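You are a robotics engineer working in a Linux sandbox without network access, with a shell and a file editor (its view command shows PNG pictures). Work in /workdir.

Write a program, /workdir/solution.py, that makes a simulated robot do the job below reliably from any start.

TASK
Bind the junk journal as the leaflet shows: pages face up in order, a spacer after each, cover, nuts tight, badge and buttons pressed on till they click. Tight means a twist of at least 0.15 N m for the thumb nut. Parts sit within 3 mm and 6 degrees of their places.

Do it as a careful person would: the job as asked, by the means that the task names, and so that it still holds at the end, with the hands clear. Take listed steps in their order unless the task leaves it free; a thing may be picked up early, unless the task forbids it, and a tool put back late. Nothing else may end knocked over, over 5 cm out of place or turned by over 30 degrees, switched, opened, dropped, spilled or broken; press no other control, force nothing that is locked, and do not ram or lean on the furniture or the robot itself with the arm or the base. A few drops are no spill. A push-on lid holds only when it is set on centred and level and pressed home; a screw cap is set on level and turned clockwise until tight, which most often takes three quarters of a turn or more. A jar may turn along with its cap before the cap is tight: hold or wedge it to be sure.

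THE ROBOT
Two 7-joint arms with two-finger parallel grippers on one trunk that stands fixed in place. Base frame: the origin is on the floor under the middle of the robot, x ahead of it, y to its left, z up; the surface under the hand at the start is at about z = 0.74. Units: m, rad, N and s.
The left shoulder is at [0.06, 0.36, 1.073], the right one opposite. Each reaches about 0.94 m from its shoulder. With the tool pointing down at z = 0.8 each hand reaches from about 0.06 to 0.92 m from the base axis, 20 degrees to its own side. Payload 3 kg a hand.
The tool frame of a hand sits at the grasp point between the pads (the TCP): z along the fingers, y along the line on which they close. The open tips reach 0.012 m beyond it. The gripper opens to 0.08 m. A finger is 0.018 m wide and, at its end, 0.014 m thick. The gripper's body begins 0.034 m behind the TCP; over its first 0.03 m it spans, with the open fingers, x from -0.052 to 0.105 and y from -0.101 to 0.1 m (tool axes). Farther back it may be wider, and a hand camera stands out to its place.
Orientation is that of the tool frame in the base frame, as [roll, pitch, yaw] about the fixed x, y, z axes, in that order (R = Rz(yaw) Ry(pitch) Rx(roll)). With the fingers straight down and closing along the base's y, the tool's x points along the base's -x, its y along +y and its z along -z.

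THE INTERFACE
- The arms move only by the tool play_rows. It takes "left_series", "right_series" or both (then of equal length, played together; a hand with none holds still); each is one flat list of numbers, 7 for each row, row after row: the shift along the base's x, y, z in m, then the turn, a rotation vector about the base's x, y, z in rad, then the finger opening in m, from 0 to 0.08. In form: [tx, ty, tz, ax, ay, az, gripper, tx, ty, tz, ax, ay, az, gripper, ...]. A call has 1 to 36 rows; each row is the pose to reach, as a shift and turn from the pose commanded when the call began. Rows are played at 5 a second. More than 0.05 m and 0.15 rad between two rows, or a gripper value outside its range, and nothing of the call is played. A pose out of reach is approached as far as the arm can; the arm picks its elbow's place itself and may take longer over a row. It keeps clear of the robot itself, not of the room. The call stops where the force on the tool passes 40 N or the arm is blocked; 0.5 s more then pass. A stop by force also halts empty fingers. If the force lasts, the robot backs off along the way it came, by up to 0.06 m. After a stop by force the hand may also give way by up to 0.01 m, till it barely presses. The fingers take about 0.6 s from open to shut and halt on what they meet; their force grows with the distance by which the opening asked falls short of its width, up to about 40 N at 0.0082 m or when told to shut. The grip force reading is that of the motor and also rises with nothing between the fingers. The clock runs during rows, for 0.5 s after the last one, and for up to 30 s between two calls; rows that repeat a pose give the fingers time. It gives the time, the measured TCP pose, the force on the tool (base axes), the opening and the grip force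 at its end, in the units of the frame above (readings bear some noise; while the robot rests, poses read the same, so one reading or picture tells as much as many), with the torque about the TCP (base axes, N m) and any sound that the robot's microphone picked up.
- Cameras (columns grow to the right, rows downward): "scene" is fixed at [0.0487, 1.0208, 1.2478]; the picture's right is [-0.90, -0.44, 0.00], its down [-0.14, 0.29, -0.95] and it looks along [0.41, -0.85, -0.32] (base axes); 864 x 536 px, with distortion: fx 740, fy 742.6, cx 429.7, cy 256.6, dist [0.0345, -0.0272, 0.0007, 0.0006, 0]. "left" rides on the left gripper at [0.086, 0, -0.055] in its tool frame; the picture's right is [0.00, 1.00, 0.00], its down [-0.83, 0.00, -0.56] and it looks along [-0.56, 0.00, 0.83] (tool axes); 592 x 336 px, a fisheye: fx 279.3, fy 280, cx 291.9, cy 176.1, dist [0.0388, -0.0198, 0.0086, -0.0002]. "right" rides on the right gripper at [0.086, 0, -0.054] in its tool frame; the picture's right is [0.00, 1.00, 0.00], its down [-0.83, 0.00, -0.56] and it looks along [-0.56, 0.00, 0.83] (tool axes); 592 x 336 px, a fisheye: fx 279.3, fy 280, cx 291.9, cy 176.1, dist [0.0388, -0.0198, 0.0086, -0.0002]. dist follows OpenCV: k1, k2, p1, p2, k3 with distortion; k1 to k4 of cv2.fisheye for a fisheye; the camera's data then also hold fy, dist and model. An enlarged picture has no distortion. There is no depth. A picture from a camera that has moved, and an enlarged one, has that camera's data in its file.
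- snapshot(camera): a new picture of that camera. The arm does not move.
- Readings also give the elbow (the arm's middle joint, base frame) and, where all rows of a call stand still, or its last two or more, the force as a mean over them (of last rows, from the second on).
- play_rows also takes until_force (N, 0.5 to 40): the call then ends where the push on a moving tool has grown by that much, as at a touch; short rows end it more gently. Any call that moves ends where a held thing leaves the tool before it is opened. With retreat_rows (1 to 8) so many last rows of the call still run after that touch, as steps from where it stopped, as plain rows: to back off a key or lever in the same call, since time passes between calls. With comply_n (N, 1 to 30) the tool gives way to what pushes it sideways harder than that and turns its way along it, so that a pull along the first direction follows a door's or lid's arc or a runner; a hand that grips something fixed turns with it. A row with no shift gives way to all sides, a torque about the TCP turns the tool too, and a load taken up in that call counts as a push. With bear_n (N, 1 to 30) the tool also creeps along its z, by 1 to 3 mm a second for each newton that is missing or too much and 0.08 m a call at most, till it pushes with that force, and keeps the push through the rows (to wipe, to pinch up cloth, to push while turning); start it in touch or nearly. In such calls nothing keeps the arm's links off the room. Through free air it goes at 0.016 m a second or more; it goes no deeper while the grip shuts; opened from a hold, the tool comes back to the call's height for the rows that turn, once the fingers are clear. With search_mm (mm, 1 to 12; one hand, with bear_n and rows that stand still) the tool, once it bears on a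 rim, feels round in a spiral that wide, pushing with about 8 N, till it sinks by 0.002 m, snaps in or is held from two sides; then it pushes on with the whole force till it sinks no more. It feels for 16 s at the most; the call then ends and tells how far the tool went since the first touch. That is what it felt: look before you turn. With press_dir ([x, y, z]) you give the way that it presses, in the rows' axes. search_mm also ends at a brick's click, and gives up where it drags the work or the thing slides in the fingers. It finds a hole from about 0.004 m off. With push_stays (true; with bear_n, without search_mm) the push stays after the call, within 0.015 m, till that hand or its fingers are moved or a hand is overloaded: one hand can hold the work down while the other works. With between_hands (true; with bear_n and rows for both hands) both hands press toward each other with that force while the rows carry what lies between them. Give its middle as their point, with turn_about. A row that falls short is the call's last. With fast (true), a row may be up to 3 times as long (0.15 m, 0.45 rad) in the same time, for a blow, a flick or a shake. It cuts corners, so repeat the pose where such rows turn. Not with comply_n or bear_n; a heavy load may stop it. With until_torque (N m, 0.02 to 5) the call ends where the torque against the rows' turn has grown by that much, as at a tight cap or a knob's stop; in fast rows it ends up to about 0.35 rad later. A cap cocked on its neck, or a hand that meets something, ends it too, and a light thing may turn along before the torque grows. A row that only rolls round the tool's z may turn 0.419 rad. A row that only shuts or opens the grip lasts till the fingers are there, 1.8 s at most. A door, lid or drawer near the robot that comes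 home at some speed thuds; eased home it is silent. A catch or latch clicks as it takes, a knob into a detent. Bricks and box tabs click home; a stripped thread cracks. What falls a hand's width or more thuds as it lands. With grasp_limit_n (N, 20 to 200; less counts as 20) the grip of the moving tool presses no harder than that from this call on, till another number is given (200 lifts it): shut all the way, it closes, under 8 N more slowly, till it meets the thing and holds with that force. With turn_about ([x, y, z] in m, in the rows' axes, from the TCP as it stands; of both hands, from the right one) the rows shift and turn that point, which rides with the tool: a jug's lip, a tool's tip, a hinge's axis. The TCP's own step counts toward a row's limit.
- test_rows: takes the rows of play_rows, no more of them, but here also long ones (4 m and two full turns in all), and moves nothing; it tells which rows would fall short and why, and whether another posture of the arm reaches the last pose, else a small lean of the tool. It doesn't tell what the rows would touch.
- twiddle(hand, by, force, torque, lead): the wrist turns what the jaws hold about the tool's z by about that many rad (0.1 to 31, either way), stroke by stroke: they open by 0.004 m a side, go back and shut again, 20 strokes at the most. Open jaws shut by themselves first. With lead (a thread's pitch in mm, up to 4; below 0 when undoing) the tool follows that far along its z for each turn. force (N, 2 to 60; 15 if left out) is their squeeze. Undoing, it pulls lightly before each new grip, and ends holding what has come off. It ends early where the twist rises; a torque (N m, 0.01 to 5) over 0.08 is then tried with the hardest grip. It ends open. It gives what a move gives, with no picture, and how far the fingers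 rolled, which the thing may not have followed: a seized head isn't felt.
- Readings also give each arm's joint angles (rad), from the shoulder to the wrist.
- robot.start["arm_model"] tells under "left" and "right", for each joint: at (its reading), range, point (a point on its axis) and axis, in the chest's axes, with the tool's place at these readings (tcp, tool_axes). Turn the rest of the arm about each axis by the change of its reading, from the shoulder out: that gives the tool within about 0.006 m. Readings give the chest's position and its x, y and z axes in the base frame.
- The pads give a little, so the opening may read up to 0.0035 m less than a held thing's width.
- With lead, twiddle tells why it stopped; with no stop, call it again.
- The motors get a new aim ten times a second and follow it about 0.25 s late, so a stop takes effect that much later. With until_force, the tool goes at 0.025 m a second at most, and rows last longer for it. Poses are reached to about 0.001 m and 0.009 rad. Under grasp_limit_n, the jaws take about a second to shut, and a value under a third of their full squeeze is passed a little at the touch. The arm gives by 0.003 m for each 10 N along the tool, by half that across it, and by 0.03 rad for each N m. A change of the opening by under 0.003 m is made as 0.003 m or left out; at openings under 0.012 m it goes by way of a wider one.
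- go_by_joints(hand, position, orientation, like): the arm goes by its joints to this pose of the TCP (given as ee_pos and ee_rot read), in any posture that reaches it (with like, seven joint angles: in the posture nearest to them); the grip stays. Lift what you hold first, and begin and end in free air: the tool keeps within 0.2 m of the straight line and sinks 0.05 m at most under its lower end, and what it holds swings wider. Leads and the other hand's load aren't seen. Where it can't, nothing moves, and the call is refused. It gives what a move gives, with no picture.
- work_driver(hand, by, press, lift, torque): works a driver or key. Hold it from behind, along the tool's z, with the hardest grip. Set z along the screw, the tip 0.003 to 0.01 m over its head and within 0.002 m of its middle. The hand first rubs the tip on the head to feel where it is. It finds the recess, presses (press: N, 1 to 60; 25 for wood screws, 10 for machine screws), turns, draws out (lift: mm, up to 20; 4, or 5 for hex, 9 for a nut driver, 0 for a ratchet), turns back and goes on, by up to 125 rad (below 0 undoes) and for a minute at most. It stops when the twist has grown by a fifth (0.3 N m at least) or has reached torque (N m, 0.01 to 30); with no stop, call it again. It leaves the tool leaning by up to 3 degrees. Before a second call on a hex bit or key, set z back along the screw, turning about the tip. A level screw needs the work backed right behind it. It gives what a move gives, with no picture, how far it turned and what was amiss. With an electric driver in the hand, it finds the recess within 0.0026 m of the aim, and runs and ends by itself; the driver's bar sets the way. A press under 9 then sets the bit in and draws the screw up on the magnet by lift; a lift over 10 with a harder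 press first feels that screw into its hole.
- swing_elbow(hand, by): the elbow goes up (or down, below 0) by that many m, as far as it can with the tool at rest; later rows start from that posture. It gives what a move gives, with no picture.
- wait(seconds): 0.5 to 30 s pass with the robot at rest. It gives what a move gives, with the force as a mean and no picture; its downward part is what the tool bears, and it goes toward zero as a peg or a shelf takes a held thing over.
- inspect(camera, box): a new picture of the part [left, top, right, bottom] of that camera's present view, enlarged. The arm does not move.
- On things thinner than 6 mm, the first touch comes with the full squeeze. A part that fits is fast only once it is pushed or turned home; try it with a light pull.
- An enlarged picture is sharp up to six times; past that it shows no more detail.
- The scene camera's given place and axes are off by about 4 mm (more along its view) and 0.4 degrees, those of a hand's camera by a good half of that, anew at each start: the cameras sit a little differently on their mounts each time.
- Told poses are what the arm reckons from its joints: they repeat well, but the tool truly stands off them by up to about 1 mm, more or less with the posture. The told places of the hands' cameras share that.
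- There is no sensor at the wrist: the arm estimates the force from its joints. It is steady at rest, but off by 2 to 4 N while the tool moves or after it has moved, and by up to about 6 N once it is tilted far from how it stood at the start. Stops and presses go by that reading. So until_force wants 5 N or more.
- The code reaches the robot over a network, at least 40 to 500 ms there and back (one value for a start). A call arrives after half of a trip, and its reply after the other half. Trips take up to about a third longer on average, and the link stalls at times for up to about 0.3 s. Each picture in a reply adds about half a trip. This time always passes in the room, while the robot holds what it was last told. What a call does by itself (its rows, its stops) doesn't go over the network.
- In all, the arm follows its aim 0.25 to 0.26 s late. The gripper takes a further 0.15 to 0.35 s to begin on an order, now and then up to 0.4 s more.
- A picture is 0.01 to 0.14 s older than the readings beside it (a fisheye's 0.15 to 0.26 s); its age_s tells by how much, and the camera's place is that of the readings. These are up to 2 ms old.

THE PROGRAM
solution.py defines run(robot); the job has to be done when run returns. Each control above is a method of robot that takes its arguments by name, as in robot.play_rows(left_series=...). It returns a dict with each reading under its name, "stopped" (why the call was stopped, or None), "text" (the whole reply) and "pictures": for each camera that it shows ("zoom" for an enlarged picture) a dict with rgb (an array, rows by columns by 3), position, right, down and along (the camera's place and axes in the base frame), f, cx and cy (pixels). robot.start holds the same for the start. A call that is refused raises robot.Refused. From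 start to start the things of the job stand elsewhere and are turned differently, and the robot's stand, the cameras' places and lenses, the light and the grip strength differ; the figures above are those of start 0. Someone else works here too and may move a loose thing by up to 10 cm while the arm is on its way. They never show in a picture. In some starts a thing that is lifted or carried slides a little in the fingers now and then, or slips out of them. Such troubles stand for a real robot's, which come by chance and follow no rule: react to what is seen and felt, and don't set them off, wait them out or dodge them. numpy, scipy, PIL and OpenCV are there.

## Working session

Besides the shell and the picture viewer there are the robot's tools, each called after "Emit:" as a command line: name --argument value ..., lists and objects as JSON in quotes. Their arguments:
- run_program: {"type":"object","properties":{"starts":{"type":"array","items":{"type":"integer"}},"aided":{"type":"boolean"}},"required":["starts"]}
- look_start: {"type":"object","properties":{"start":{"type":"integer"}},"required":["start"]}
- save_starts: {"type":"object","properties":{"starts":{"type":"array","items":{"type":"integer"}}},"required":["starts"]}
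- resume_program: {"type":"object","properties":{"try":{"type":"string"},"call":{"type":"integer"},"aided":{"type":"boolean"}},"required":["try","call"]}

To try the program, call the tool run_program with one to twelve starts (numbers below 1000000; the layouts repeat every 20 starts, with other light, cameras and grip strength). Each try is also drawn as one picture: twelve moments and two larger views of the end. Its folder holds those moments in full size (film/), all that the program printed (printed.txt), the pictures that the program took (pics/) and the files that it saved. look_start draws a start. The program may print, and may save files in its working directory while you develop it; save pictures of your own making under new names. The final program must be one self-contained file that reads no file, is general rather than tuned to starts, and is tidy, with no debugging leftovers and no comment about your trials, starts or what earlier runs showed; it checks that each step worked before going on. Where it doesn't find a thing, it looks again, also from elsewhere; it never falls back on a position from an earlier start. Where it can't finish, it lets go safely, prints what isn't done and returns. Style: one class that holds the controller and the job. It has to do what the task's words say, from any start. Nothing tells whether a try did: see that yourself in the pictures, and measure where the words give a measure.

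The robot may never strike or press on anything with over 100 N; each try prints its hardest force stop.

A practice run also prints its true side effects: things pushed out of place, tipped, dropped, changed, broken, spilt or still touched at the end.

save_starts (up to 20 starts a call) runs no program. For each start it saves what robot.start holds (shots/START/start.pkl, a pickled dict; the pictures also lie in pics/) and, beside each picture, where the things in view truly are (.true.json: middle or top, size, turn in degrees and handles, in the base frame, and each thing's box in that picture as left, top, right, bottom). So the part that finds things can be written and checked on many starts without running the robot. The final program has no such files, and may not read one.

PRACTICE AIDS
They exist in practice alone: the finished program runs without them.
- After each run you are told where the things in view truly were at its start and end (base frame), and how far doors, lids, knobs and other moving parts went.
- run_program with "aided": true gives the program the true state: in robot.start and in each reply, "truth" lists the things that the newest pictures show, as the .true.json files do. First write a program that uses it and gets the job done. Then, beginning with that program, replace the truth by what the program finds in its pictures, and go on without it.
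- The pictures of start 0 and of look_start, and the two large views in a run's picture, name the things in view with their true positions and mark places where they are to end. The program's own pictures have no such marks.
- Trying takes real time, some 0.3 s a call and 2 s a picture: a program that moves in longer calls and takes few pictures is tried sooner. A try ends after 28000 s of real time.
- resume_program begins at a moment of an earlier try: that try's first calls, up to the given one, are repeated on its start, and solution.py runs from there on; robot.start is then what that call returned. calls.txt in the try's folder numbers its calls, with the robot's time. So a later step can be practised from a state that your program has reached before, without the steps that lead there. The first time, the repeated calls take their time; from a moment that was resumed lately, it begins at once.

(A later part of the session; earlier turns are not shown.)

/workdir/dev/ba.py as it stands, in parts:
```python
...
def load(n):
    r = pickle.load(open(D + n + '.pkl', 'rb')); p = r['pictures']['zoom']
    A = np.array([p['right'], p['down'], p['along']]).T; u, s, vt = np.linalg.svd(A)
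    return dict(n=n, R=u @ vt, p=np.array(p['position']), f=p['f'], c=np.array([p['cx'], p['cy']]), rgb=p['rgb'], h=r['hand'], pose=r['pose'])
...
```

```bash
cd /workdir; cat src/3_job.py
```

```text
    # ------------------------------------------------------------ finding parts

    def book(self):
        """The frame of the back cover with its posts."""
        return self.jig @ self.play_in_jig

    def hand_for(self, spot):
        hands = ["left", "right"] if apply(inv(self.jig), spot)[1] > 95 else ["right", "left"]
        return next((hand for hand in hands if in_reach(hand, pose(*spot) @ pose(z=30) @ DOWN)), hands[0])

    def look(self, spot):
        """An enlarged picture of the table round a spot, from above."""
        self.aim(spot, 380, yaw_of(self.jig))
        return self.close_up([spot + (x, y, 0) for x, y in box(0, 0, 170, 170)])

    def loose_parts(self, view, kind, spot):
        """The names and poses of the parts of a kind that lie round a spot, those of the book left out."""
        parts = []
        for score, where in sightings(view, kind, np.r_[spot[:2], self.table], 170):
            x, y, _ = apply(inv(self.jig), where[:3, 3])
            names = [name for name in COLOURS if kind_of(name) == kind and has_colour(view, name, where)]
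            self.note("  sighting", kind, names, score, six_of(inv(self.jig) @ where))
            if names and x < 200 and (abs(x) > 72 or abs(y) > 40):
                parts.append((names[0], where))
        return parts

    def find(self, name, mistaken):
        """Looks where such a part was seen, then all over the table; gives the picture and the part's pose."""
        kind = kind_of(name)
        first = {"page": (50, 200), "cover": (50, -200), "spacer": (-140, 200)}.get(kind, (-110, -110))
        sweep = sorted(((x, y, 0) for x in (-140, 50) for y in range(-460, 461, 230)),
                       key=lambda spot: np.hypot(spot[0] - first[0], spot[1] - first[1]))
        sweep = list(apply(self.jig, sweep + [(-45, y, 0) for y in range(-345, 346, 230)]))
        for _ in range(25):
            if not self.hints[name] and not sweep:
                break
            spot = (self.hints[name] or sweep).pop(0)
            self.use(self.hand_for(spot))
            view = self.look(spot)
            parts = [(other, where) for other, where in self.loose_parts(view, kind, spot)
                     if sum(apart(where, wrong) < 10 for wrong in mistaken) < 2]
            near = [where for other, where in parts if other == name and apart(where, pose(*spot)) < 110
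                    and self.hand_for(where[:3, 3]) == self.hand][:1]
            for other, where in parts:
                hints = [hint for hint in self.hints[other] if apart(where, pose(*hint)) > 20]
                self.hints[other] = hints if near and where is near[0] else hints + [at_height(where, self.table)[:3, 3]]
            if near:
                return view, near[0]
        raise Unfinished("the %s was not found" % name)

    def pin_down(self, name, view, where):
        """The pose of a part that was seen from above, from a second picture close by; None if it isn't there."""
        kind = kind_of(name)
        close = self.close_up_of(kind, where, margin=12)
        yaws = np.radians([0] if is_round(kind) else np.arange(-3, 3.1, 0.75))
        guesses = [along_sight(view, kind, where, where[2, 3] + rise) for rise in (-4, 0, 4)]
        score, guess = best_match(close, kind, guesses, 6, yaws, 0.45)
        if is_long(kind):
            guess, share = fit([close], kind, guess, slack_of(kind))
        else:
            height = min(np.arange(self.table, self.table + 25, 0.5), key=lambda z: apart(
                along_sight(view, kind, where, z), along_sight(close, kind, guess, z)))
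            guess = along_sight(close, kind, guess, self.table if height < self.table + 3 else height)
            guess, share = fit([close], kind, guess, slack_of(kind, height=0.05, lean=0.01))
        self.note("pinned", name, score, share, six_of(inv(where) @ guess))
        if share < 0.65 or (kind == "page" and not has_colour(close, name, guess)):
            return None
        return levelled(guess) if lean_of(guess) < 0.02 else guess

    def find_leaflet(self, view, where):
        """Notes the nearest long straight edge behind a part that lies far back."""
        x, y, _ = apply(inv(self.jig), where[:3, 3])
        if x > 75:
            lines = match(view, "foot", self.jig @ pose(max(x, 115) + 80, y), 65, np.radians(range(-20, 21)), 1.0, count=40)
            feet = [inv(self.jig) @ line for score, line in lines if score > 0.55] + [pose(x + 140, y)]
            self.leaflet = max(feet, key=lambda foot: apply(inv(foot), [x, y, 0])[0])
            self.note("leaflet", six_of(self.leaflet), lines[0][0])

    # ------------------------------------------------------------ taking parts

    def headroom(self, tool, opening=80.0):
        """How far the gripper stays from the book and the blocks round it, and from the leaflet that leans behind."""
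        points = np.vstack([BODY] + [(FINGER + [0, opening / 2, 0]) * [1, side, 1] for side in (-1, 1)])
        x, y, z = apply(inv(self.book()) @ tool, points).T
        radius = POST_RADIUS if self.stack_top < POST_TOP - 12 else 12.0
        gaps = [np.maximum([abs(x) - 68, abs(y) - 28, z - self.stack_top], 0),
                np.maximum([abs(x) - 26, abs(y + 9) - 15, z - self.stack_top - 5], 0)]
        gaps += [np.maximum([abs(x - at_x) - half_x, abs(y - at_y) - half_y, z - BLOCK_TOP], 0) for at_x, at_y, half_x, half_y in BLOCKS]
        gaps += [np.maximum([np.hypot(x - post_x, y - post_y) - radius, z - POST_TOP - 3], 0) for post_x, post_y in POSTS]
        x, _, z = apply(inv(self.jig @ self.leaflet) @ tool, BODY).T
        return min(np.linalg.norm(gap, axis=0).min() for gap in gaps), np.min(0.5 * z - x)

    def choose_grip(self, name, view, where, blocked):
        """The grip with most room: the tool's pose on the part, the width there, and whether the part can be fitted so."""
        kind = kind_of(name)
        self.find_leaflet(view, where)
        clutter = clutter_round(view, kind, where)
        best, best_cost = None, np.inf
        for jaws, width, ready, price in grips_of(name):
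            fingers = apply(jaws, [(x, side * y, 0) for x in range(-10, 11, 2) for y in width / 2 + np.arange(1, 20, 2)
                                   for side in (-1, 1)])
            price += (30 if is_long(kind) else 100) * sample(clutter, fingers[None, :, 1::-1] + 100).mean()
            price += 30 * sum(np.linalg.norm((where @ jaws - other)[:2, 3]) < 15 and abs(width - other_width) < 9
                              and abs(wrap(yaw_of(inv(other) @ where @ jaws), 0, np.pi)) < 0.45 for other, other_width in blocked)
            for pitch in (0.0, -0.35, 0.35):
                grip = jaws @ pose(-4 * np.sign(pitch), 0, 5.5 * abs(pitch), 0, pitch) @ pose(z=TIP) @ DOWN
                to_book, to_leaflet = self.headroom(where @ grip, width + 8)
                cost = (price + (0 if ready and not pitch else 10 if is_long(kind) else 7) + 8 * abs(pitch)
                        + 0.7 * abs(self.heading(where @ grip) - yaw_of(self.jig))
                        + 0.2 * max(0, 10 - to_book) + 0.15 * max(0, 10 - to_leaflet))
                if cost < best_cost and to_book > (1 if is_long(kind) else 4) and in_reach(self.hand, where @ grip):
                    best, best_cost = (grip, width, ready and not pitch), cost
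        self.note("grip", best and (six_of(best[0] @ DOWN), best[1:]), best_cost)
        return best

    def free_place(self, kind):
        """A place on the bare table where a part has room for the fingers on both sides."""
        spot = apply(self.jig, [-150, -130, 0])
        plane = pose(*spot, yaw_of(self.jig))
        view = self.look(spot)
        colours, seen = plan_view(view, plane, 170, 1.0)
        brightness = colours.sum(axis=2)
        clutter = clutter_map(view, plane, 170) + (~seen | (brightness < 0.5 * np.median(brightness[seen])))
        half_x, half_y = np.abs(SHAPES[kind]["outline"]).max(axis=0).astype(int) + (15, 32)
        crowding = cv2.blur(clutter.astype(np.float32), (2 * half_y + 1, 2 * half_x + 1))
        places = [(crowding[170 + x, 170 + y] + 2e-5 * np.hypot(x, y), x, y) for x in range(-40, 61, 10) for y in range(-110, 111, 10)]
        for _, x, y in sorted(places):
            place = plane @ pose(x, y)
            tool = place @ pose(z=TIP) @ DOWN
            if in_reach(self.hand, tool) and min(self.headroom(tool)) > 25:
                return place
        raise Unfinished("there is no room to put the %s down" % kind)

    def close_on(self, kind, where, grip, width):
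        """Goes down round a part and grips it; tells whether it is held."""
        goal = where @ grip
        self.settle(at_height(goal, max(goal[2, 3] + 15, self.table + TIP + 28)))
        left = self.lower(goal)
        self.note("  left over", left)
        if left > max(1.5, SHAPES[kind]["top"] - SHAPES[kind]["tips"] - 2.6):
            return False
        if self.reading["stopped"]:
            self.lift(0.5)
        self.set_fingers(0.0)
        self.note("  width", self.width(), self.reading[self.hand + "_finger_force"])
        if not (0.6 * width if kind == "badge" else width - 4) < self.width() < width + 2:
            self.set_fingers(width + 8)
            return False
        self.held, self.grip_width = inv(self.tool()) @ where, self.width()
        return True

    def release(self):
        """Opens the fingers a little and draws them off the part."""
        self.held = None
        self.set_fingers(min(self.width() + 8, 80.0))
        self.lift(12, pace=6.0)

    def put_down(self, name):
        """Lays the part in the hand on its resting place."""
        goal = self.resting_place @ inv(self.held)
        if not in_reach(self.hand, goal) or abs(wrap(self.heading(goal), yaw_of(self.jig))) > 3.2:
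            goal = self.resting_place @ pose(yaw=0.8 * SIDE[self.hand]) @ inv(self.held)
        self.hints[name].insert(0, at_height(self.resting_place, self.table)[:3, 3])
        self.travel(pose(z=30) @ goal)
        self.lower(goal, force=6)
        self.release()

    def fetch(self, name):
        """Finds a part and takes it so that it can be fitted."""
        kind, blocked, mistaken, bench = kind_of(name), [], [], None
        for _ in range(12):
            view, where = self.find(name, mistaken)
            choice = self.choose_grip(name, view, where, blocked)
            if choice is None:
                mistaken += [where, where]
                continue
            grip, width, ready = choice
            if not ready and bench is None:
                bench = self.free_place(kind)
            self.opening = width + 8
            above = pose(z=45) @ where @ grip
            self.travel(above)
            self.hints[name].insert(0, at_height(where, self.table)[:3, 3])
            if np.linalg.norm(six_of(inv(above) @ self.tool()) * [1, 1, 1, 50, 50, 50]) > 6:
                blocked.append((where @ grip @ DOWN, width))
                continue
            pinned = self.pin_down(name, view, where)
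            if pinned is None:
                mistaken.append(where)
                continue
            if not self.close_on(kind, pinned, grip, width):
                blocked.append((pinned @ grip @ DOWN, width))
                self.move(above, pace=15.0)
                continue
            self.hints[name].pop(0)
            self.resting_place = pinned if ready else bench
            if is_round(kind) or kind == "spacer":
                turn = pose(yaw=round(yaw_of(grip @ DOWN) / np.pi) * np.pi if kind == "spacer" else yaw_of(grip @ DOWN))
                self.held, self.resting_place = self.held @ turn, self.resting_place @ (turn if ready else np.eye(4))
            self.lift(15, pace=5.0)
            if ready:
                return
            self.put_down(name)
            blocked, bench = [], None
        raise Unfinished("the %s could not be picked up" % name)

    def measure_hold(self, kind):
        """Where the part sits in the fingers now; None if the picture doesn't tell."""
        view = self.close_up_of(kind, self.tool() @ self.held, margin=6 if is_long(kind) else 10)
        guess = view["tool"] @ self.held
        slack = slack_of(kind) if is_long(kind) else slack_of(kind, 2.0, 1.0, 0.03)
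        where, share = fit([view], kind, guess, slack)
        if share < 0.92:
            starts = [match(view, kind, guess @ pose(z=drop, pitch=pitch), 10, grain=0.5)[0]
                      for drop in (2, 0, -2, -4) for pitch in np.radians(range(-18, 19, 3))]
            fits = [fit([view], kind, start, slack, reach=1.0) for _, start in sorted(starts, key=lambda item: -item[0])[:5]]
            other = max(fits, key=lambda item: clearness(view, kind, item[0]))
            if clearness(view, kind, other[0]) > clearness(view, kind, where) + 0.04:
                where, share = other
        self.note("held", six_of(DOWN @ inv(view["tool"]) @ where) * [1, 1, 1, 57.3, 57.3, 57.3], share, clearness(view, kind, where))
        return inv(view["tool"]) @ where if share > 0.7 else None

    def line_up(self, name, hover):
        """Brings the part in the hand to a pose, going by how it sits in the fingers; puts it down if that is askew."""
        kind = kind_of(name)
        high = at_height(hover, max(hover[2, 3], self.table + CARRY - TIP))
        if apart(self.tool() @ self.held, hover) > 10:
            self.travel(high @ inv(self.held))
        for look in range(3):
            before, held = self.held, self.measure_hold(kind)
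            self.held = before if held is None else held
            if held is None or lean_of(held) > 0.15 or abs(held[0, 3]) > (16 if is_long(kind) else 6):
                self.put_down(name)
                return False
            change = np.linalg.norm(six_of(inv(before) @ held) * [1, 1, 1, 40, 40, 40])
            if look and change < 0.5 and np.linalg.norm((self.tool() @ held - hover)[:3, 3]) < 0.6:
                break
            self.settle(hover @ inv(held))
        return True

    # ------------------------------------------------------------ fitting parts

    def is_seen(self, name, place):
        """Looks at the book from above, notes where its posts stand, and tells whether the part lies at its place."""
        kind = kind_of(name)
        self.move(at_height(self.tool(), max(self.tool()[2, 3], self.table + POST_TOP + 18)), pace=20.0, rest=0)
        self.opening = 80.0
        self.travel(self.jig @ OVERLOOK)
        if is_long(kind):
            view = self.close_up(apply(self.book(), [(x, y, z) for x, y in box(0, 0, 74, 34) for z in (self.stack_top, POST_TOP)]))
            posts, share = fit([view], "posts", self.book(), (0.5, 0.5, 1e-3, 1e-5, 1e-5, 0.005), reach=1.0)
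            self.note("posts", six_of(inv(self.jig) @ posts), share)
            if share > 0.7:
                self.play_in_jig = levelled(inv(self.jig) @ posts)
        else:
            view = self.close_up_of(kind, self.book() @ place)
        where, share = fit([view], kind, self.book() @ place, (0.3, 0.3, 0.2, 0.002, 0.002, 0.004), reach=0.8)
        error = six_of(inv(self.book() @ place) @ where)
        self.note("seen?", name, error * [1, 1, 1, 57.3, 57.3, 57.3], share, clearness(view, kind, where))
        return share > 0.65 and np.linalg.norm(error[:3]) < 2 and (kind != "page" or has_colour(view, name, where))

    def is_fitted(self, name, place):
        """Whether the part is at its place: by sight, and where that leaves doubt by a light press on the spine."""
        kind = kind_of(name)
        if kind != "spacer" and self.is_seen(name, place):
            return True
        if not is_long(kind):
            return False
        if apart(self.tool(), self.book()) > 25:
            self.travel(self.jig @ OVERLOOK)
        rise = self.feel(self.book() @ pose(y=SPINE + 2, z=place[2, 3] + SHAPES[kind]["top"] - 0.5))
        return abs(rise) < (2.5 if kind == "spacer" else 1.4)

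    def set_on_posts(self, name, place, least_tips):
        """Lowers the part in the hand over the posts, as far as it goes with the fingertips least_tips over its place."""
        for _ in range(4):
            seat = self.book() @ place
            if not self.line_up(name, at_height(seat, self.table + POST_TOP + 5)):
                return False
            goal = seat @ inv(self.held)
            self.lower(at_height(goal, max(goal[2, 3] + 0.3, seat[2, 3] + least_tips + TIP)), force=8 if is_long(kind_of(name)) else 6)
            height = (self.tool() @ self.held)[2, 3] - self.table
            self.note("  down at", height, place[2, 3])
            if height < POST_TOP - 3.5:
                return True
            self.lift(7, pace=4.0)
        self.put_down(name)
        return False

    def thread(self, name, place):
        """Slides the page, spacer or cover in the hand down the posts; the fingers stay over the ornament below."""
        if self.set_on_posts(name, place, 6.0 if name == "spacer" else 0.3):
            self.release()

    def screw_on(self, name, place):
        """Sets the nut in the hand on its post and turns it until it is tight."""
        twist = min(TWIST, TWIST_PER_GRIP * self.reading[self.hand + "_finger_force"])
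        if not self.set_on_posts(name, place, 0.0):
            return
        self.held = None
        self.set_fingers(34.0)
        stops = 0
        for _ in range(12):
            # The fingertips pass over the button's stud.
            self.settle(pose(*(self.book() @ place)[:3, 3], yaw_of(self.tool() @ DOWN)) @ pose(z=7.0 + TIP) @ DOWN)
            self.reading = self.robot.twiddle(hand=self.hand, by=3.0 if stops else 10.0, force=40, torque=twist, lead=0.8)
            self.opening = self.width()
            self.note("  twiddle", twist, six_of(inv(self.book() @ place) @ self.tool() @ DOWN), self.reading["text"].split("fingers rolled")[-1].replace("\n", " ")[:90])
            stops += "twist" in str(self.reading["stopped"]) or "too hard" in str(self.reading["stopped"])
            if stops == 2:
                break
        self.release()
        if stops < 2 or not self.is_seen(name, place):
            raise Unfinished("the nut did not come down tight")

    def press_on(self, name, place):
        """Presses the badge or button in the hand onto its stud until it clicks."""
        for _ in range(4):
            seat = self.book() @ place
            if not self.line_up(name, pose(z=11) @ seat):
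                return
            self.heard = ""
            self.lower(seat @ inv(self.held), force=6)
            self.note("  down at", six_of(inv(seat) @ self.tool() @ self.held))
            for force in (12, 21, 30):
                if "snap" not in self.heard:
                    self.play([self.tool()] * 8, bear_n=force)
                    self.note("  pressed", force, six_of(inv(seat) @ self.tool() @ self.held), self.heard)
            if "snap" in self.heard:
                self.release()
                return
            self.lift(8, pace=4.0)
        self.put_down(name)

    def add(self, name, place, method):
        """Fetches a part and fits it by the method, until it is found at its place."""
        for _ in range(7):
            self.note("=====", name)
            try:
                self.fetch(name)
                method(name, place)
            except Slipped:
                self.note("SLIPPED", six_of(inv(self.jig) @ self.tool() @ DOWN), self.reading["stopped"])
                self.hints[name].insert(0, at_height(self.tool(), self.table)[:3, 3])
                self.release()
            if apart(self.tool(), self.book() @ place) < 70 and self.is_fitted(name, place):
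                return
        raise Unfinished("the %s could not be fitted" % name)

    def steps(self):
        """The parts in the leaflet's order: name, place on the book, method."""
        height = BACK_TOP
        for name in [name for page in PAGE_ORDER for name in (page, "spacer")] + ["cover"]:
            yield name, pose(0, SPINE if name == "spacer" else 0, height), self.thread
            height += SHAPES[kind_of(name)]["top"]
        for x, y in POSTS:
            yield "nut", pose(x, y, height), self.screw_on
        yield "badge", pose(*BADGE_STUD, height), self.press_on
        for x, y in BUTTON_STUDS:
            # Turned so, the fingers pass between the nut and the badge.
            yield "button", pose(x, y, height, -0.87 * np.sign(x)), self.press_on

    def bind(self):
        steps = list(self.steps())
        try:
            self.find_jig()
            for hand in ("right", "left"):
                self.calibrate(hand)
            while steps:
                name, place, method = steps[0]
                self.add(name, place, method)
                if method == self.thread:
                    self.stack_top = place[2, 3] + SHAPES[kind_of(name)]["top"]
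                steps.pop(0)
            print("The journal is bound.")
        except (Unfinished, self.robot.Refused) as trouble:
            print("Stopped: %s. Not fitted: %s." % (trouble, ", ".join(step[0] for step in steps)))
            with contextlib.suppress(Slipped):
                if self.held is not None:
                    self.put_down(steps[0][0])
        self.park()


def run(robot):
    Binder(robot).bind()
```

```bash
cd /workdir; cat dev/hooks.py dev/build.sh dev/log.sh dev/lib.py dev/show.py dev/t_short.py; ls; ls runs 2>/dev/null | tail -40
```

```text
# ======== development hooks
import pickle as _pk, time as _time
np.set_printoptions(precision=2, suppress=True, linewidth=200)
_LOG = open('log.txt', 'w'); _VIEWS = []
def _note(self, *a):
    print('[%.0f v%d]' % (self.reading['t'], len(_VIEWS) - 1), *[round(float(x), 2) if isinstance(x, (float, np.floating)) else x for x in a], file=_LOG, flush=True)
Binder.note = _note
def p6(T): return np.r_[T[:3, 3], np.degrees(Rotation.from_matrix(T[:3, :3]).as_euler('xyz'))]
_vo = Binder.view_of
def _view_of(self, picture):
    v = _vo(self, picture); hand = self.hand
    if picture is not self.lenses[hand]:
        v['n'] = len(_VIEWS); _VIEWS.append(1)
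        _pk.dump({**{k: x for k, x in v.items() if k != 'image'}, 'jpg': cv2.imencode('.webp', picture['rgb'], [cv2.IMWRITE_WEBP_QUALITY, 98])[1], 'hand': hand, 'table': self.table, 'jig': self.jig, 'stack_top': self.stack_top}, open('v%03d.pkl' % v['n'], 'wb'))
    return v
Binder.view_of = _view_of
_fit = fit; _FITS = open('fits.pkl', 'wb')
def fit(views, kind, guess, slack, *a, **k):
    w, s = _fit(views, kind, guess, slack, *a, **k)
    _pk.dump(([v['n'] for v in views], kind, guess, slack, w, s), _FITS); _FITS.flush()
    return w, s
_play = Binder.play
def _play2(self, tools, **o):
    hand = self.hand
    try: return _play(self, tools, **o)
    finally:
        r = self.reading; stop = r['stopped']
        if (stop and 'changed by as much' not in stop) or r.get('heard'): self.note('  PLAY', hand, o, p6(inv(self.jig if self.jig is not None else np.eye(4)) @ self.tool() @ DOWN), 'F', r[hand + '_ft_force'], 'w', self.width(), str(stop)[:200], r.get('heard'))
Binder.play = _play2
#!/bin/bash
# build.sh [test tail]: development build; with no argument, the job with hooks
cd /workdir; cat src/*.py dev/hooks.py $1 > solution.py; python3 -m py_compile solution.py
#!/bin/bash
# log.sh run [grep pattern to keep] [width]
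grep -v sighting /workdir/runs/$1/log.txt | sed 's/array//g; s/np.float64//g; s/np.True_/T/; s/np.False_/F/; s/  */ /g' | grep -E "${2:-.}" | cut -c1-${3:-150}
import sys, glob, pickle
exec(''.join(open(f).read() for f in sorted(glob.glob('/workdir/src/*.py'))))
np.set_printoptions(precision=2, suppress=True, linewidth=200)
def p6(T): return np.r_[T[:3, 3], np.degrees(Rotation.from_matrix(T[:3, :3]).as_euler('xyz'))]
def loadv(run, n):
    v = pickle.load(open(f'/workdir/runs/{run}/v{n:03d}.pkl', 'rb')); v['rgb'] = cv2.imdecode(v['jpg'], 1); v['n'] = n
    v['image'] = cv2.GaussianBlur(v['rgb'].astype(np.float32), (0, 0), 0.7); return v
def fits(run):
    f = open(f'/workdir/runs/{run}/fits.pkl', 'rb'); out = []
    while True:
        try: out.append(pickle.load(f))
        except EOFError: return out
def draw(v, items=(), label=''):
    im = v['rgb'].copy()
    for kind, where in items:
        t = trace(v, kind, where, 0.25)
        if t is None: continue
        e, w = edge_errors(v, where, t)
        for u, a, b in zip(project(v, apply(inv(v['camera']) @ where, t[0])), e, w):
            cv2.circle(im, tuple((u * 8).round().astype(int)), 7, (0, 255, 255) if abs(a) < 0.3 and b > 0 else (255, 0, 255), -1, cv2.LINE_AA, 3)
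    im = np.ascontiguousarray(im[::-1, ::-1]); cv2.putText(im, f"{v['n']} {label}", (3, 16), 0, 0.55, (0, 255, 255), 1, cv2.LINE_AA)
    return im
def sheet(ims, out='/workdir/dev/v.png', cols=4, scale=0.75):
    H = max(i.shape[0] for i in ims); W = max(i.shape[1] for i in ims); cols = min(cols, len(ims))
    M = np.zeros((H * ((len(ims) + cols - 1) // cols), W * cols, 3), np.uint8)
    for k, i in enumerate(ims): M[H * (k // cols):H * (k // cols) + i.shape[0], W * (k % cols):W * (k % cols) + i.shape[1]] = i
    cv2.imwrite(out, cv2.resize(M, None, fx=scale, fy=scale, interpolation=cv2.INTER_AREA)[..., ::-1])
# show.py [scale=..] run:n,n,n-m ...
exec(open('/workdir/dev/lib.py').read())
ims = []; opt = dict(scale=0.75, cols=4, raw=0)
for a in sys.argv[1:]:
    if '=' in a: k, x = a.split('='); opt[k] = type(opt[k])(x); continue
    run, ns = a.split(':'); F = fits(run)
    for part in ns.split(','):
        lo, hi = (part.split('-') * 2)[:2]
        for n in range(int(lo), int(hi) + 1):
            f = [x for x in F if n in x[0]]; f = [] if opt['raw'] else sorted(f, key=lambda x: x[5])[-1:]
            ims.append(draw(loadv(run, n), [(x[1], x[4]) for x in f], run.split('_')[1] + ' ' + ' '.join(f'{x[1]} {x[5]:.2f}' for x in f)))
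sheet(ims, cols=opt['cols'], scale=opt['scale'])
_steps = Binder.steps
Binder.steps = lambda self: list(_steps(self))[:3]
__pycache__
dev
old
pics
runs
shots
solution.py
src
start0
002_start3
003_start0
004_start0
005_start0
006_start18
006_start3
006_start5
007_start0
008_start0
009_start0
010_start0
011_start21
011_start29
011_start30
011_start32
011_start35
011_start39
012_start0
013_start0
014_start40
014_start50
015_start40
015_start50
016_start103
016_start105
016_start112
016_start119
017_start18
018_start201
018_start202
018_start204
018_start206
018_start207
018_start208
018_start209
018_start211
018_start213
018_start214
018_start215
018_start218
```

```bash
cd /workdir; dev/log.sh 018_start201 | tail -60 | cut -c1-190; ls runs/018_start201 | grep -v '^v' ; python3 dev/show.py scale=1 cols=2 018_start201:99-102
```

```text
[570 v72] left over -0.29
[571 v72] width 22.3 22.1
[576 v73] held [ 0.46 -0.51 -17.69 0.22 0.22 -0.09] 1.0 0.82
[582 v74] held [ 0.68 -0.51 -17.83 0.21 0.1 -0.09] 1.0 0.8
[587 v75] held [ 0.72 -0.46 -17.83 0.51 -0.08 -0.09] 1.0 0.79
[591 v75] down at 70.38 66.5
[637 v75] twiddle 0.18 [ 0.12 0.64 18.5 0.01 0.01 -0.58] : 10.001 strokes: 5
[682 v75] twiddle 0.18 [ 0.42 0.24 17.4 0.01 0. -1.16] : 10.001 strokes: 4
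[734 v75] twiddle 0.18 [ 0.12 0.84 18.3 -0. 0. 1.39] : 10.001 strokes: 5
[777 v75] twiddle 0.18 [ 0.52 0.14 19.2 0. 0. 0.12] : 8.133 strokes: 5 stopped: the twist at the wrist rose to the torque asked for
[794 v75] twiddle 0.18 [ 1.02 0.54 19.6 -0. -0. 0.02] : 0.035 strokes: 2 stopped: the twist at the wrist rose to the torque asked for
[799 v76] seen? nut [-0.32 0.04 -0.48 -0.01 0.05 0. ] 0.97 0.65
[802 v77] seen? nut [-0.46 0.3 -0.58 -0.01 0.03 -0. ] 0.98 0.67
[802 v77] ===== nut
[811 v80] leaflet [189. -13.83 0. 0. 0. 0.1 ] 0.86
[811 v80] grip (([ 0. , 0. , 17.5, 0. , 0. , 0. ]), ((22.4), True)) 0.31
[815 v81] pinned nut 0.69 0.91 [ 0.86 -1.63 -5. 0. 0.01 -0. ]
[823 v81] left over -0.11
[824 v81] width 22.0 22.2
[828 v82] held [ 0.06 -0.45 -17.68 0.16 0.47 -0.09] 0.97 0.76
[834 v83] held [ 0.04 -0.46 -17.67 0.12 0.46 -0.09] 0.99 0.77
[839 v84] held [ 0.14 -0.46 -17.73 0.11 0.44 -0.09] 0.98 0.76
[843 v84] down at 70.57 66.5
[890 v84] twiddle 0.18 [-0.58 0.38 18.7 0. 0. -0.58] : 10.001 strokes: 5
[934 v84] twiddle 0.18 [ 0.02 0.08 17.4 0. 0. -1.16] : 10.001 strokes: 4
[974 v84] twiddle 0.18 [ 0.02 0.58 17.9 0. 0.01 -1.74] : 10.001 strokes: 4
[1021 v84] twiddle 0.18 [-0.18 0.48 19.6 -0.01 -0.01 0.09] : 8.308 strokes: 5 stopped: the twist at the wrist rose to the torque asked for
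[1035 v84] twiddle 0.18 [-0.08 0.18 19.4 0. -0. -0.01] : 0.035 strokes: 2 stopped: the twist at the wrist rose to the torque asked for
[1040 v85] seen? nut [-0.41 0.02 -0.2 -0.01 0.01 -0. ] 1.0 0.72
[1043 v86] seen? nut [-0.43 -0.06 -0.31 -0.01 0.02 0. ] 1.0 0.72
[1043 v86] ===== badge
[1046 v87] grip (([ 0., 0., 14., 0., 0., 0.]), ((31.2), True)) 0.73
[1053 v88] pinned badge 0.72 0.93 [-0.44 -0.67 -0.04 -0.01 0.03 -0.02]
[1061 v88] left over 0.36
[1062 v88] width 29.5 21.6
[1066 v89] held [ 0.66 -0.43 -14.24 0.45 -0.72 0.66] 0.91 0.86
[1072 v90] held [ 1.49 -0.46 -15.13 0.59 -0.76 0.59] 0.98 0.81
[1078 v91] held [ 2.19 -0.41 -15.59 0.63 -1.09 0.32] 0.89 0.79
[1086 v91] down at [ 0.97 0.13 2.29 -0. -0.01 0. ]
[1088 v91] pressed 12 [ 1.49 0.44 -0.71 -0. -0.01 0. ] 
[1090 v91] PLAY right {'bear_n': 21} [ 0.17 -8.09 80. -0.49 0.57 -0.14] F [-2.1, -1.1, 21.7] w 29.5 None snap
[1090 v91] pressed 21 [ 1.8 0.71 -2.11 0. -0.01 0. ] snap
[1096 v92] seen? badge [ 0.1 0.51 -0.21 0.02 0.11 0.32] 0.99 0.78
[1096 v92] ===== button
[1099 v93] grip (([ 0. , -0. , 13. , 0. , 0. , 0.17]), ((16.935309867559674), True)) 0.36
[1103 v94] pinned button 0.76 1.0 [ 0.49 0.35 0. 0. -0. 0. ]
[1111 v94] left over 0.1
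[1112 v94] width 15.8 21.7
[1118 v95] held [ 0.86 -0.5 -13.39 0.39 -0.04 0.4 ] 0.96 0.72
[1123 v96] held [ 1.05 -0.56 -13.54 0.2 -0.02 0.4 ] 1.0 0.77
[1128 v97] held [ 1.02 -0.57 -13.53 0.03 0.02 0.4 ] 0.98 0.77
[1131 v97] down at [-0.25 0.3 0.28 -0. 0. -0. ]
[1133 v97] PLAY right {'bear_n': 12} [ 47.57 -9.93 79. 0.09 0. -50.27] F [-0.4, -0.4, 14.0] w 15.8 None snap
[1133 v97] pressed 12 [ 0.02 0.51 -1.02 0. 0. 0. ] snap
[1140 v98] seen? button [-0.62 0.57 -0.04 0.03 -0.05 0. ] 1.0 0.87
[1140 v98] ===== button
[1143 v99] grip (([ 0., 0., 13., 0., 0., 0.]), ((17.0), True)) 0.33
[1146 v100] pinned button 0.65 0.57 [-2.46 0.08 -0. -0. -0.01 -0. ]
[1149 v101] grip (([ 0., 0., 13., 0., 0., 0.]), ((17.0), True)) 0.24
[1153 v102] pinned button 0.68 0.54 [-2.67 0.04 -0.01 0. -0. 0. ]
calls.txt
film
film.png
fits.pkl
log.txt
pics
printed.txt
solution.py
```

View /workdir/dev/v.png

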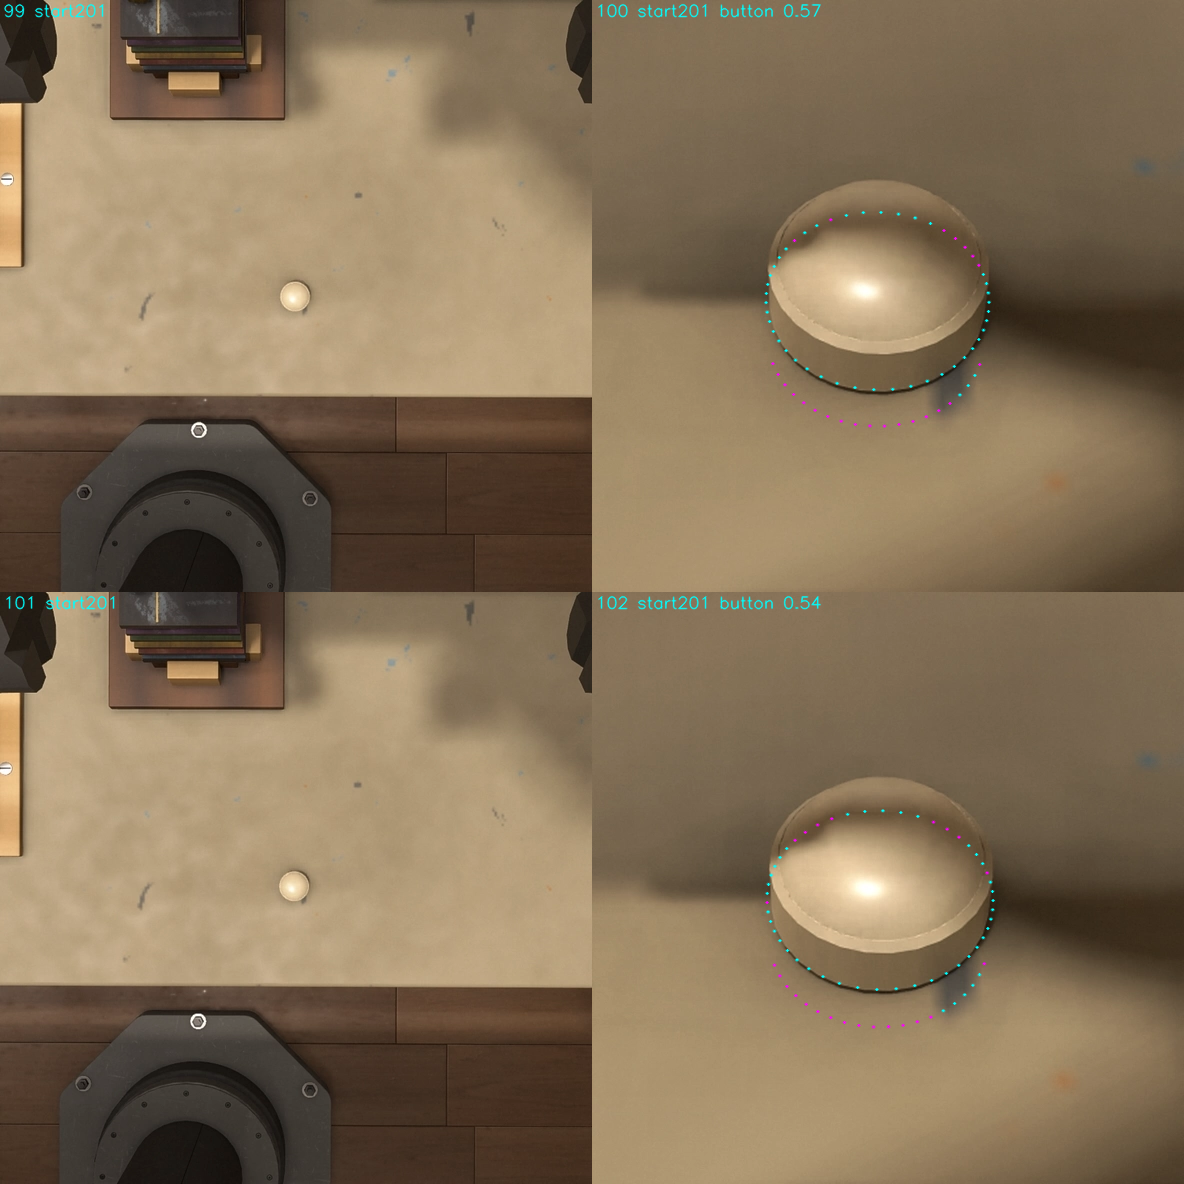

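```bash
cd /workdir; for r in 016_start119 018_start201 018_start207 018_start218 018_start2{02,04,06,08,09,11,13,14,15}; do echo == $r; dev/log.sh $r | grep -B4 -A2 SLIPPED | cut -c1-200; done; grep -l SLIPPED runs/*/log.txt; tail -5 runs/018_start218/calls.txt | cut -c1-200; cat runs/018_start218/printed.txt
```

```text
== 016_start119
[194 v26] pinned red 0.8 0.98 [-0.71 -0.22 -0.36 0. 0. -0. ]
[203 v26] left over 0.26
[205 v26] width 54.9 28.5
[208 v26] PLAY right {} [ 11.92 -41.36 110.5 0.03 -0.23 1.84] F [-1.1, -1.0, 1.2] w 0.0 stopped in row 5 (right hand): the held thing left the tool; t
[208 v26] SLIPPED [ 11.92 -41.36 110.5 0. -0. 0.03] stopped in row 5 (right hand): the held thing left the tool; the commanded pose is now the measure
[214 v27] posts [-0.02 -0.27 -0. 0. 0. 0. ] 0.88
[214 v27] seated? red [-0.01 -0.14 -0.08 0.01 0.01 0.02] 0.32 False
--
[1718 v149] pinned button 0.81 1.0 [ 0.11 -0.03 0.01 -0. -0.01 0. ]
[1725 v149] left over 0.49
[1727 v149] width 15.6 28.8
[1730 v149] PLAY right {} [ -58.62 -130.23 110.6 -0.03 0.11 20.29] F [-1.2, -2.1, 0.9] w 0.0 stopped in row 6 (right hand): the held thing left the to
[1730 v149] SLIPPED [ -58.62 -130.23 110.6 -0. 0. 0.35] stopped in row 6 (right hand): the held thing left the tool; the commanded pose is now the mea
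[1737 v150] posts [-0.57 0.06 -0. -0. -0. 0.01] 0.33
[1737 v151] seated? button [ 0.27 -0.27 0.07 -0. 0. 0. ] 0.32 True
== 018_start201
[80 v13] left over -1.07
[82 v13] width 54.9 22.2
[87 v14] held [-0.58 -0.55 -9.72 -0.95 0.09 0.23] 0.98 0.84
[90 v14] PLAY left {} [ 0.64 0.22 90.4 1.07 0.17 0.05] F [0.6, -1.7, 1.2] w 45.0 stopped in row 3 (left hand): the held thing left the tool; the comma
[91 v14] SLIPPED [ 0.64 0.22 90.3 0.02 0. 0. ] None
[96 v15] posts [ 0. 0.53 -0. -0. 0. 0. ] 0.88
[96 v15] seen? blue [-0.14 -0.31 -0.2 0.01 0.07 -0.02] 0.85 0.66
== 018_start207
[1361 v110] pinned button 0.78 1.0 [ 0.33 -0.21 0.02 -0. -0.01 0. ]
[1371 v110] left over 0.18
[1373 v110] width 15.5 29.2
[1378 v110] PLAY right {} [ -8.06 -187.6 110.6 0.02 -0.4 27.64] F [-0.3, 0.9, -0.4] w 0.0 stopped in row 10 (right hand): the held thing left the tool
[1378 v110] SLIPPED [ -8.06 -187.6 110.6 0. -0.01 0.48] stopped in row 10 (right hand): the held thing left the tool; the commanded pose is now the me
[1381 v110] ===== button
[1406 v117] grip (([ 0., 0., 13., 0., 0., 0.]), ((17.0), True)) 0.45
== 018_start218
[71 v13] pinned blue 0.84 1.0 [ 0.88 0.3 -0.23 -0. 0. -0. ]
[78 v13] left over 0.03
[80 v13] width 54.7 26.7
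[83 v13] PLAY left {} [ 8.18 76.63 109.1 -0.32 -0.11 -1.57] F [0.8, -0.7, 2.7] w 0.0 stopped in row 7 (left hand): the held thing left the tool; the c
[83 v13] SLIPPED [ 8.18 76.63 109.1 -0.01 -0. -0.03] stopped in row 7 (left hand): the held thing left the tool; the commanded pose is now the measure
[86 v13] ===== blue
== 018_start202
== 018_start204
== 018_start206
== 018_start208
== 018_start209
== 018_start211
== 018_start213
== 018_start214
== 018_start215
runs/016_start119/log.txt
runs/018_start201/log.txt
runs/018_start207/log.txt
runs/018_start218/log.txt
82 192.5 s play_rows
83 192.7 s inspect
84 197.9 s play_rows
85 198.0 s inspect
86 204.0 s play_rows
Stopped: the blue was not found. Not fitted: blue, spacer, red, spacer, yellow, spacer, green, spacer, purple, spacer, cover, nut, nut, badge, button, button.
```

```bash
cd /workdir; ls shots | head -30; ls shots/0; python3 - <<'E'
import json,glob
f=sorted(glob.glob('shots/0/**/*.true.json',recursive=True));print(f)
d=json.load(open(f[0]));print(json.dumps(d)[:3000])
E
cat dev/det.py dev/layouts.py
```

```text
0
1
10
11
12
13
14
15
16
17
18
19
2
3
4
5
6
7
8
9
pics
start.pkl
['shots/0/pics/000_left.true.json', 'shots/0/pics/000_right.true.json', 'shots/0/pics/000_scene.true.json']
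{"time_s": 0.0, "things": [{"name": "blue page", "centre": [0.67, 0.175, 0.758], "size": [0.056, 0.136, 0.008], "yaw": -90.0, "tilt": 0, "foot_top_z": [0.754, 0.762], "box": [171, 180, 223, 249]}, {"name": "spacer strip", "centre": [0.505, 0.275, 0.757], "size": [0.014, 0.106, 0.006], "yaw": -90.0, "tilt": 0, "foot_top_z": [0.754, 0.76], "box": [245, 64, 266, 152]}, {"name": "red page", "centre": [0.67, -0.185, 0.758], "size": [0.056, 0.136, 0.008], "yaw": -90.0, "tilt": 0, "foot_top_z": [0.754, 0.762], "box": [15, 178, 60, 233]}, {"name": "spacer strip", "centre": [0.505, 0.225, 0.757], "size": [0.014, 0.106, 0.006], "yaw": -90.0, "tilt": 0, "foot_top_z": [0.754, 0.76], "box": [197, 65, 228, 153]}, {"name": "yellow page", "centre": [0.656, 0.09, 0.758], "size": [0.056, 0.136, 0.008], "yaw": -94.0, "tilt": 0, "foot_top_z": [0.754, 0.762], "box": [120, 170, 171, 240]}, {"name": "spacer strip", "centre": [0.505, 0.175, 0.757], "size": [0.014, 0.106, 0.006], "yaw": -90.0, "tilt": 0, "foot_top_z": [0.754, 0.76], "box": [155, 68, 192, 154]}, {"name": "green page", "centre": [0.655, 0.271, 0.758], "size": [0.056, 0.136, 0.008], "yaw": -92.0, "tilt": 0, "foot_top_z": [0.754, 0.762], "box": [237, 170, 281, 244]}, {"name": "spacer strip", "centre": [0.505, 0.125, 0.757], "size": [0.014, 0.106, 0.006], "yaw": -90.0, "tilt": 0, "foot_top_z": [0.754, 0.76], "box": [117, 71, 159, 155]}, {"name": "purple page", "centre": [0.68, -0.357, 0.758], "size": [0.056, 0.136, 0.008], "yaw": -86.0, "tilt": 0, "foot_top_z": [0.754, 0.762], "box": [-21, 181, 18, 229]}, {"name": "spacer strip", "centre": [0.505, 0.075, 0.757], "size": [0.014, 0.106, 0.006], "yaw": -90.0, "tilt": 0, "foot_top_z": [0.754, 0.76], "box": [86, 75, 129, 156]}, {"name": "front cover", "centre": [0.676, -0.269, 0.758], "size":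 [0.056, 0.136, 0.009], "yaw": -83.0, "tilt": 0, "foot_top_z": [0.754, 0.763], "box": [-5, 178, 39, 233]}, {"name": "thumb nut", "centre": [0.57, 0.024, 0.746], "size": [0.023, 0.023, 0.012], "yaw": -37.0, "tilt": 0, "foot_top_z": [0.74, 0.752], "box": [90, 150, 105, 167]}, {"name": "thumb nut", "centre": [0.51, -0.116, 0.746], "size": [0.023, 0.023, 0.012], "yaw": -78.0, "tilt": 0, "foot_top_z": [0.74, 0.752], "box": [21, 120, 34, 138]}, {"name": "mask badge", "centre": [0.535, -0.463, 0.744], "size": [0.031, 0.046, 0.008], "yaw": -122.0, "tilt": 0, "foot_top_z": [0.74, 0.748]}, {"name": "bone button", "centre": [0.553, -0.294, 0.744], "size": [0.017, 0.017, 0.009], "yaw": -8.0, "tilt": 0, "foot_top_z": [0.74, 0.749], "box": [-14, 149, -6, 159]}, {"name": "bone button", "centre": [0.434, -0.231, 0.744], "size": [0.017, 0.017, 0.009], "yaw": -112.0, "tilt": 0, "foot_top_z": [0.74, 0.749], "box": [-22, 88, -13, 102]}]}
exec(open('/workdir/dev/lib.py').read())
import time; sys.path.insert(0,'/workdir/dev'); from layouts import things
from multiprocessing import Pool
KIND={'thumb nut':'nut','bone button':'button','mask badge':'badge','spacer strip':'spacer','front cover':'cover'}
def truth(start):
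    return [(KIND.get(t['name'],t['name'].split()[0]), pose(t['centre'][0]*1000,t['centre'][1]*1000,t['foot_top_z'][0]*1000,np.radians(t['yaw']+90))) for t in things(start%20)]
def middle_of(v):
    c=v['camera']; return c[:3,3]+c[:3,2]*(v['table']-c[2,3])/c[2,2]
def job(a):
    run,n=a; v=loadv(run,n); T=truth(int(run.split('start')[1])); out=[]
    for kind in ('page','cover','spacer','nut','button','badge'):
        t0=time.time(); C=sightings(v,kind,middle_of(v),200); t1=time.time(); got=set()
        for sc,g in C:
            w=g; s=sc; R=[(0,match(v,kind,g,3,np.radians([177,178,179,180,181,182,183]),.6)[0][0] if kind in('page','cover','badge') else 0)]; m=[(i,nm,p) for i,(nm,p) in enumerate(T) if apart(p,w)<6]
            vis=in_sight(v,apply(w,np.c_[SHAPES[kind]['outline'],np.zeros(len(SHAPES[kind]['outline']))])).mean()
            ok=bool(m) and kind_of(m[0][1])==kind
            if ok: got.add(m[0][0])
            out.append((run,n,kind,ok,m[0][1] if m else '',sc,s,vis,face_colour(v,kind,w),p6(inv(m[0][2])@w) if m else p6(inv(v['jig'])@w),min(r[1] for r in R)))
        for i,(nm,p) in enumerate(T):
            if kind_of(nm)==kind and i not in got and in_sight(v,apply(p,np.c_[SHAPES[kind]['outline'],np.zeros(len(SHAPES[kind]['outline']))])).all(): print('MISSED',run,n,nm)
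        if n==7 and run.endswith('32'): print(kind,round(t1-t0,2),round(time.time()-t1,2))
    return out
if __name__=='__main__':
    J=[(f'011_start{s}',n) for s in (32,35,39,21,29,30) for n in (7,8,9,10,16,17)]+[(f'006_start{s}',n) for s in (5,18,3) for n in (7,8,9,16)]
    R=sum(Pool(2).map(job,J),[]); pickle.dump(R,open('/workdir/dev/det.pkl','wb'))
    for kind in ('page','cover','spacer','nut','button','badge'):
        g=[r for r in R if r[2]==kind and r[3] and r[7]>.9]; b=sorted([r for r in R if r[2]==kind and not r[3] and r[7]>.9],key=lambda r:-r[6])
        print(kind,len(g),'score',np.percentile([r[5] for r in g],[0,10,50]),'yaw',max(abs(wrap(r[9][5],0,180 if kind=='spacer' else 360)) for r in g).round(1),'xy',max(np.hypot(*r[9][:2]) for r in g).round(1),'flip',np.percentile([r[6]-r[10] for r in g],[0,10,50]),'dz',np.percentile([r[9][2] for r in g],[0,50,100]))
        print('   false:',[(r[4] or r[9][:3].round().astype(int).tolist(),round(float(r[5]),2)) for r in b[:9]])
import json,glob,numpy as np,cv2
def things(s):
    seen={}
    for f in glob.glob(f'/workdir/shots/{s}/**/*.true.json',recursive=True):
        d=json.load(open(f)); d = d if isinstance(d,list) else d.get('things',d)
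        for t in d: seen[(t['name'],tuple(t['centre']))]=t
    return list(seen.values())
if __name__=='__main__':
    import matplotlib; matplotlib.use('Agg'); import matplotlib.pyplot as P
    fig,ax=P.subplots(figsize=(13,7))
    for s in range(20):
        T=things(s); sp=[t for t in T if 'spacer' in t['name']]; red=[t for t in T if 'red page' in t['name']]
        sx=np.median([t['centre'][0] for t in sp])*1000 if sp else np.nan
        ys=sorted(t['centre'][1]*1000 for t in sp)
        jx=sx+125; jy=(ys[0]-125) if len(sp)==5 else np.nan
        print(s,len(T),len(sp),'jig',round(jx),jy,'L',np.hypot(jx-60,jy-360).round(),'R',np.hypot(jx-60,jy+360).round())
        for t in T:
            c={'thumb nut':'r','bone button':'g','mask badge':'b','spacer strip':'k'}.get(t['name'],'c')
            ax.plot(-(t['centre'][1]*1000-jy),t['centre'][0]*1000-jx,c+'o',ms=4)
    ax.set_aspect('equal'); ax.grid(); fig.savefig('dev/v.png',bbox_inches='tight',dpi=80)
```

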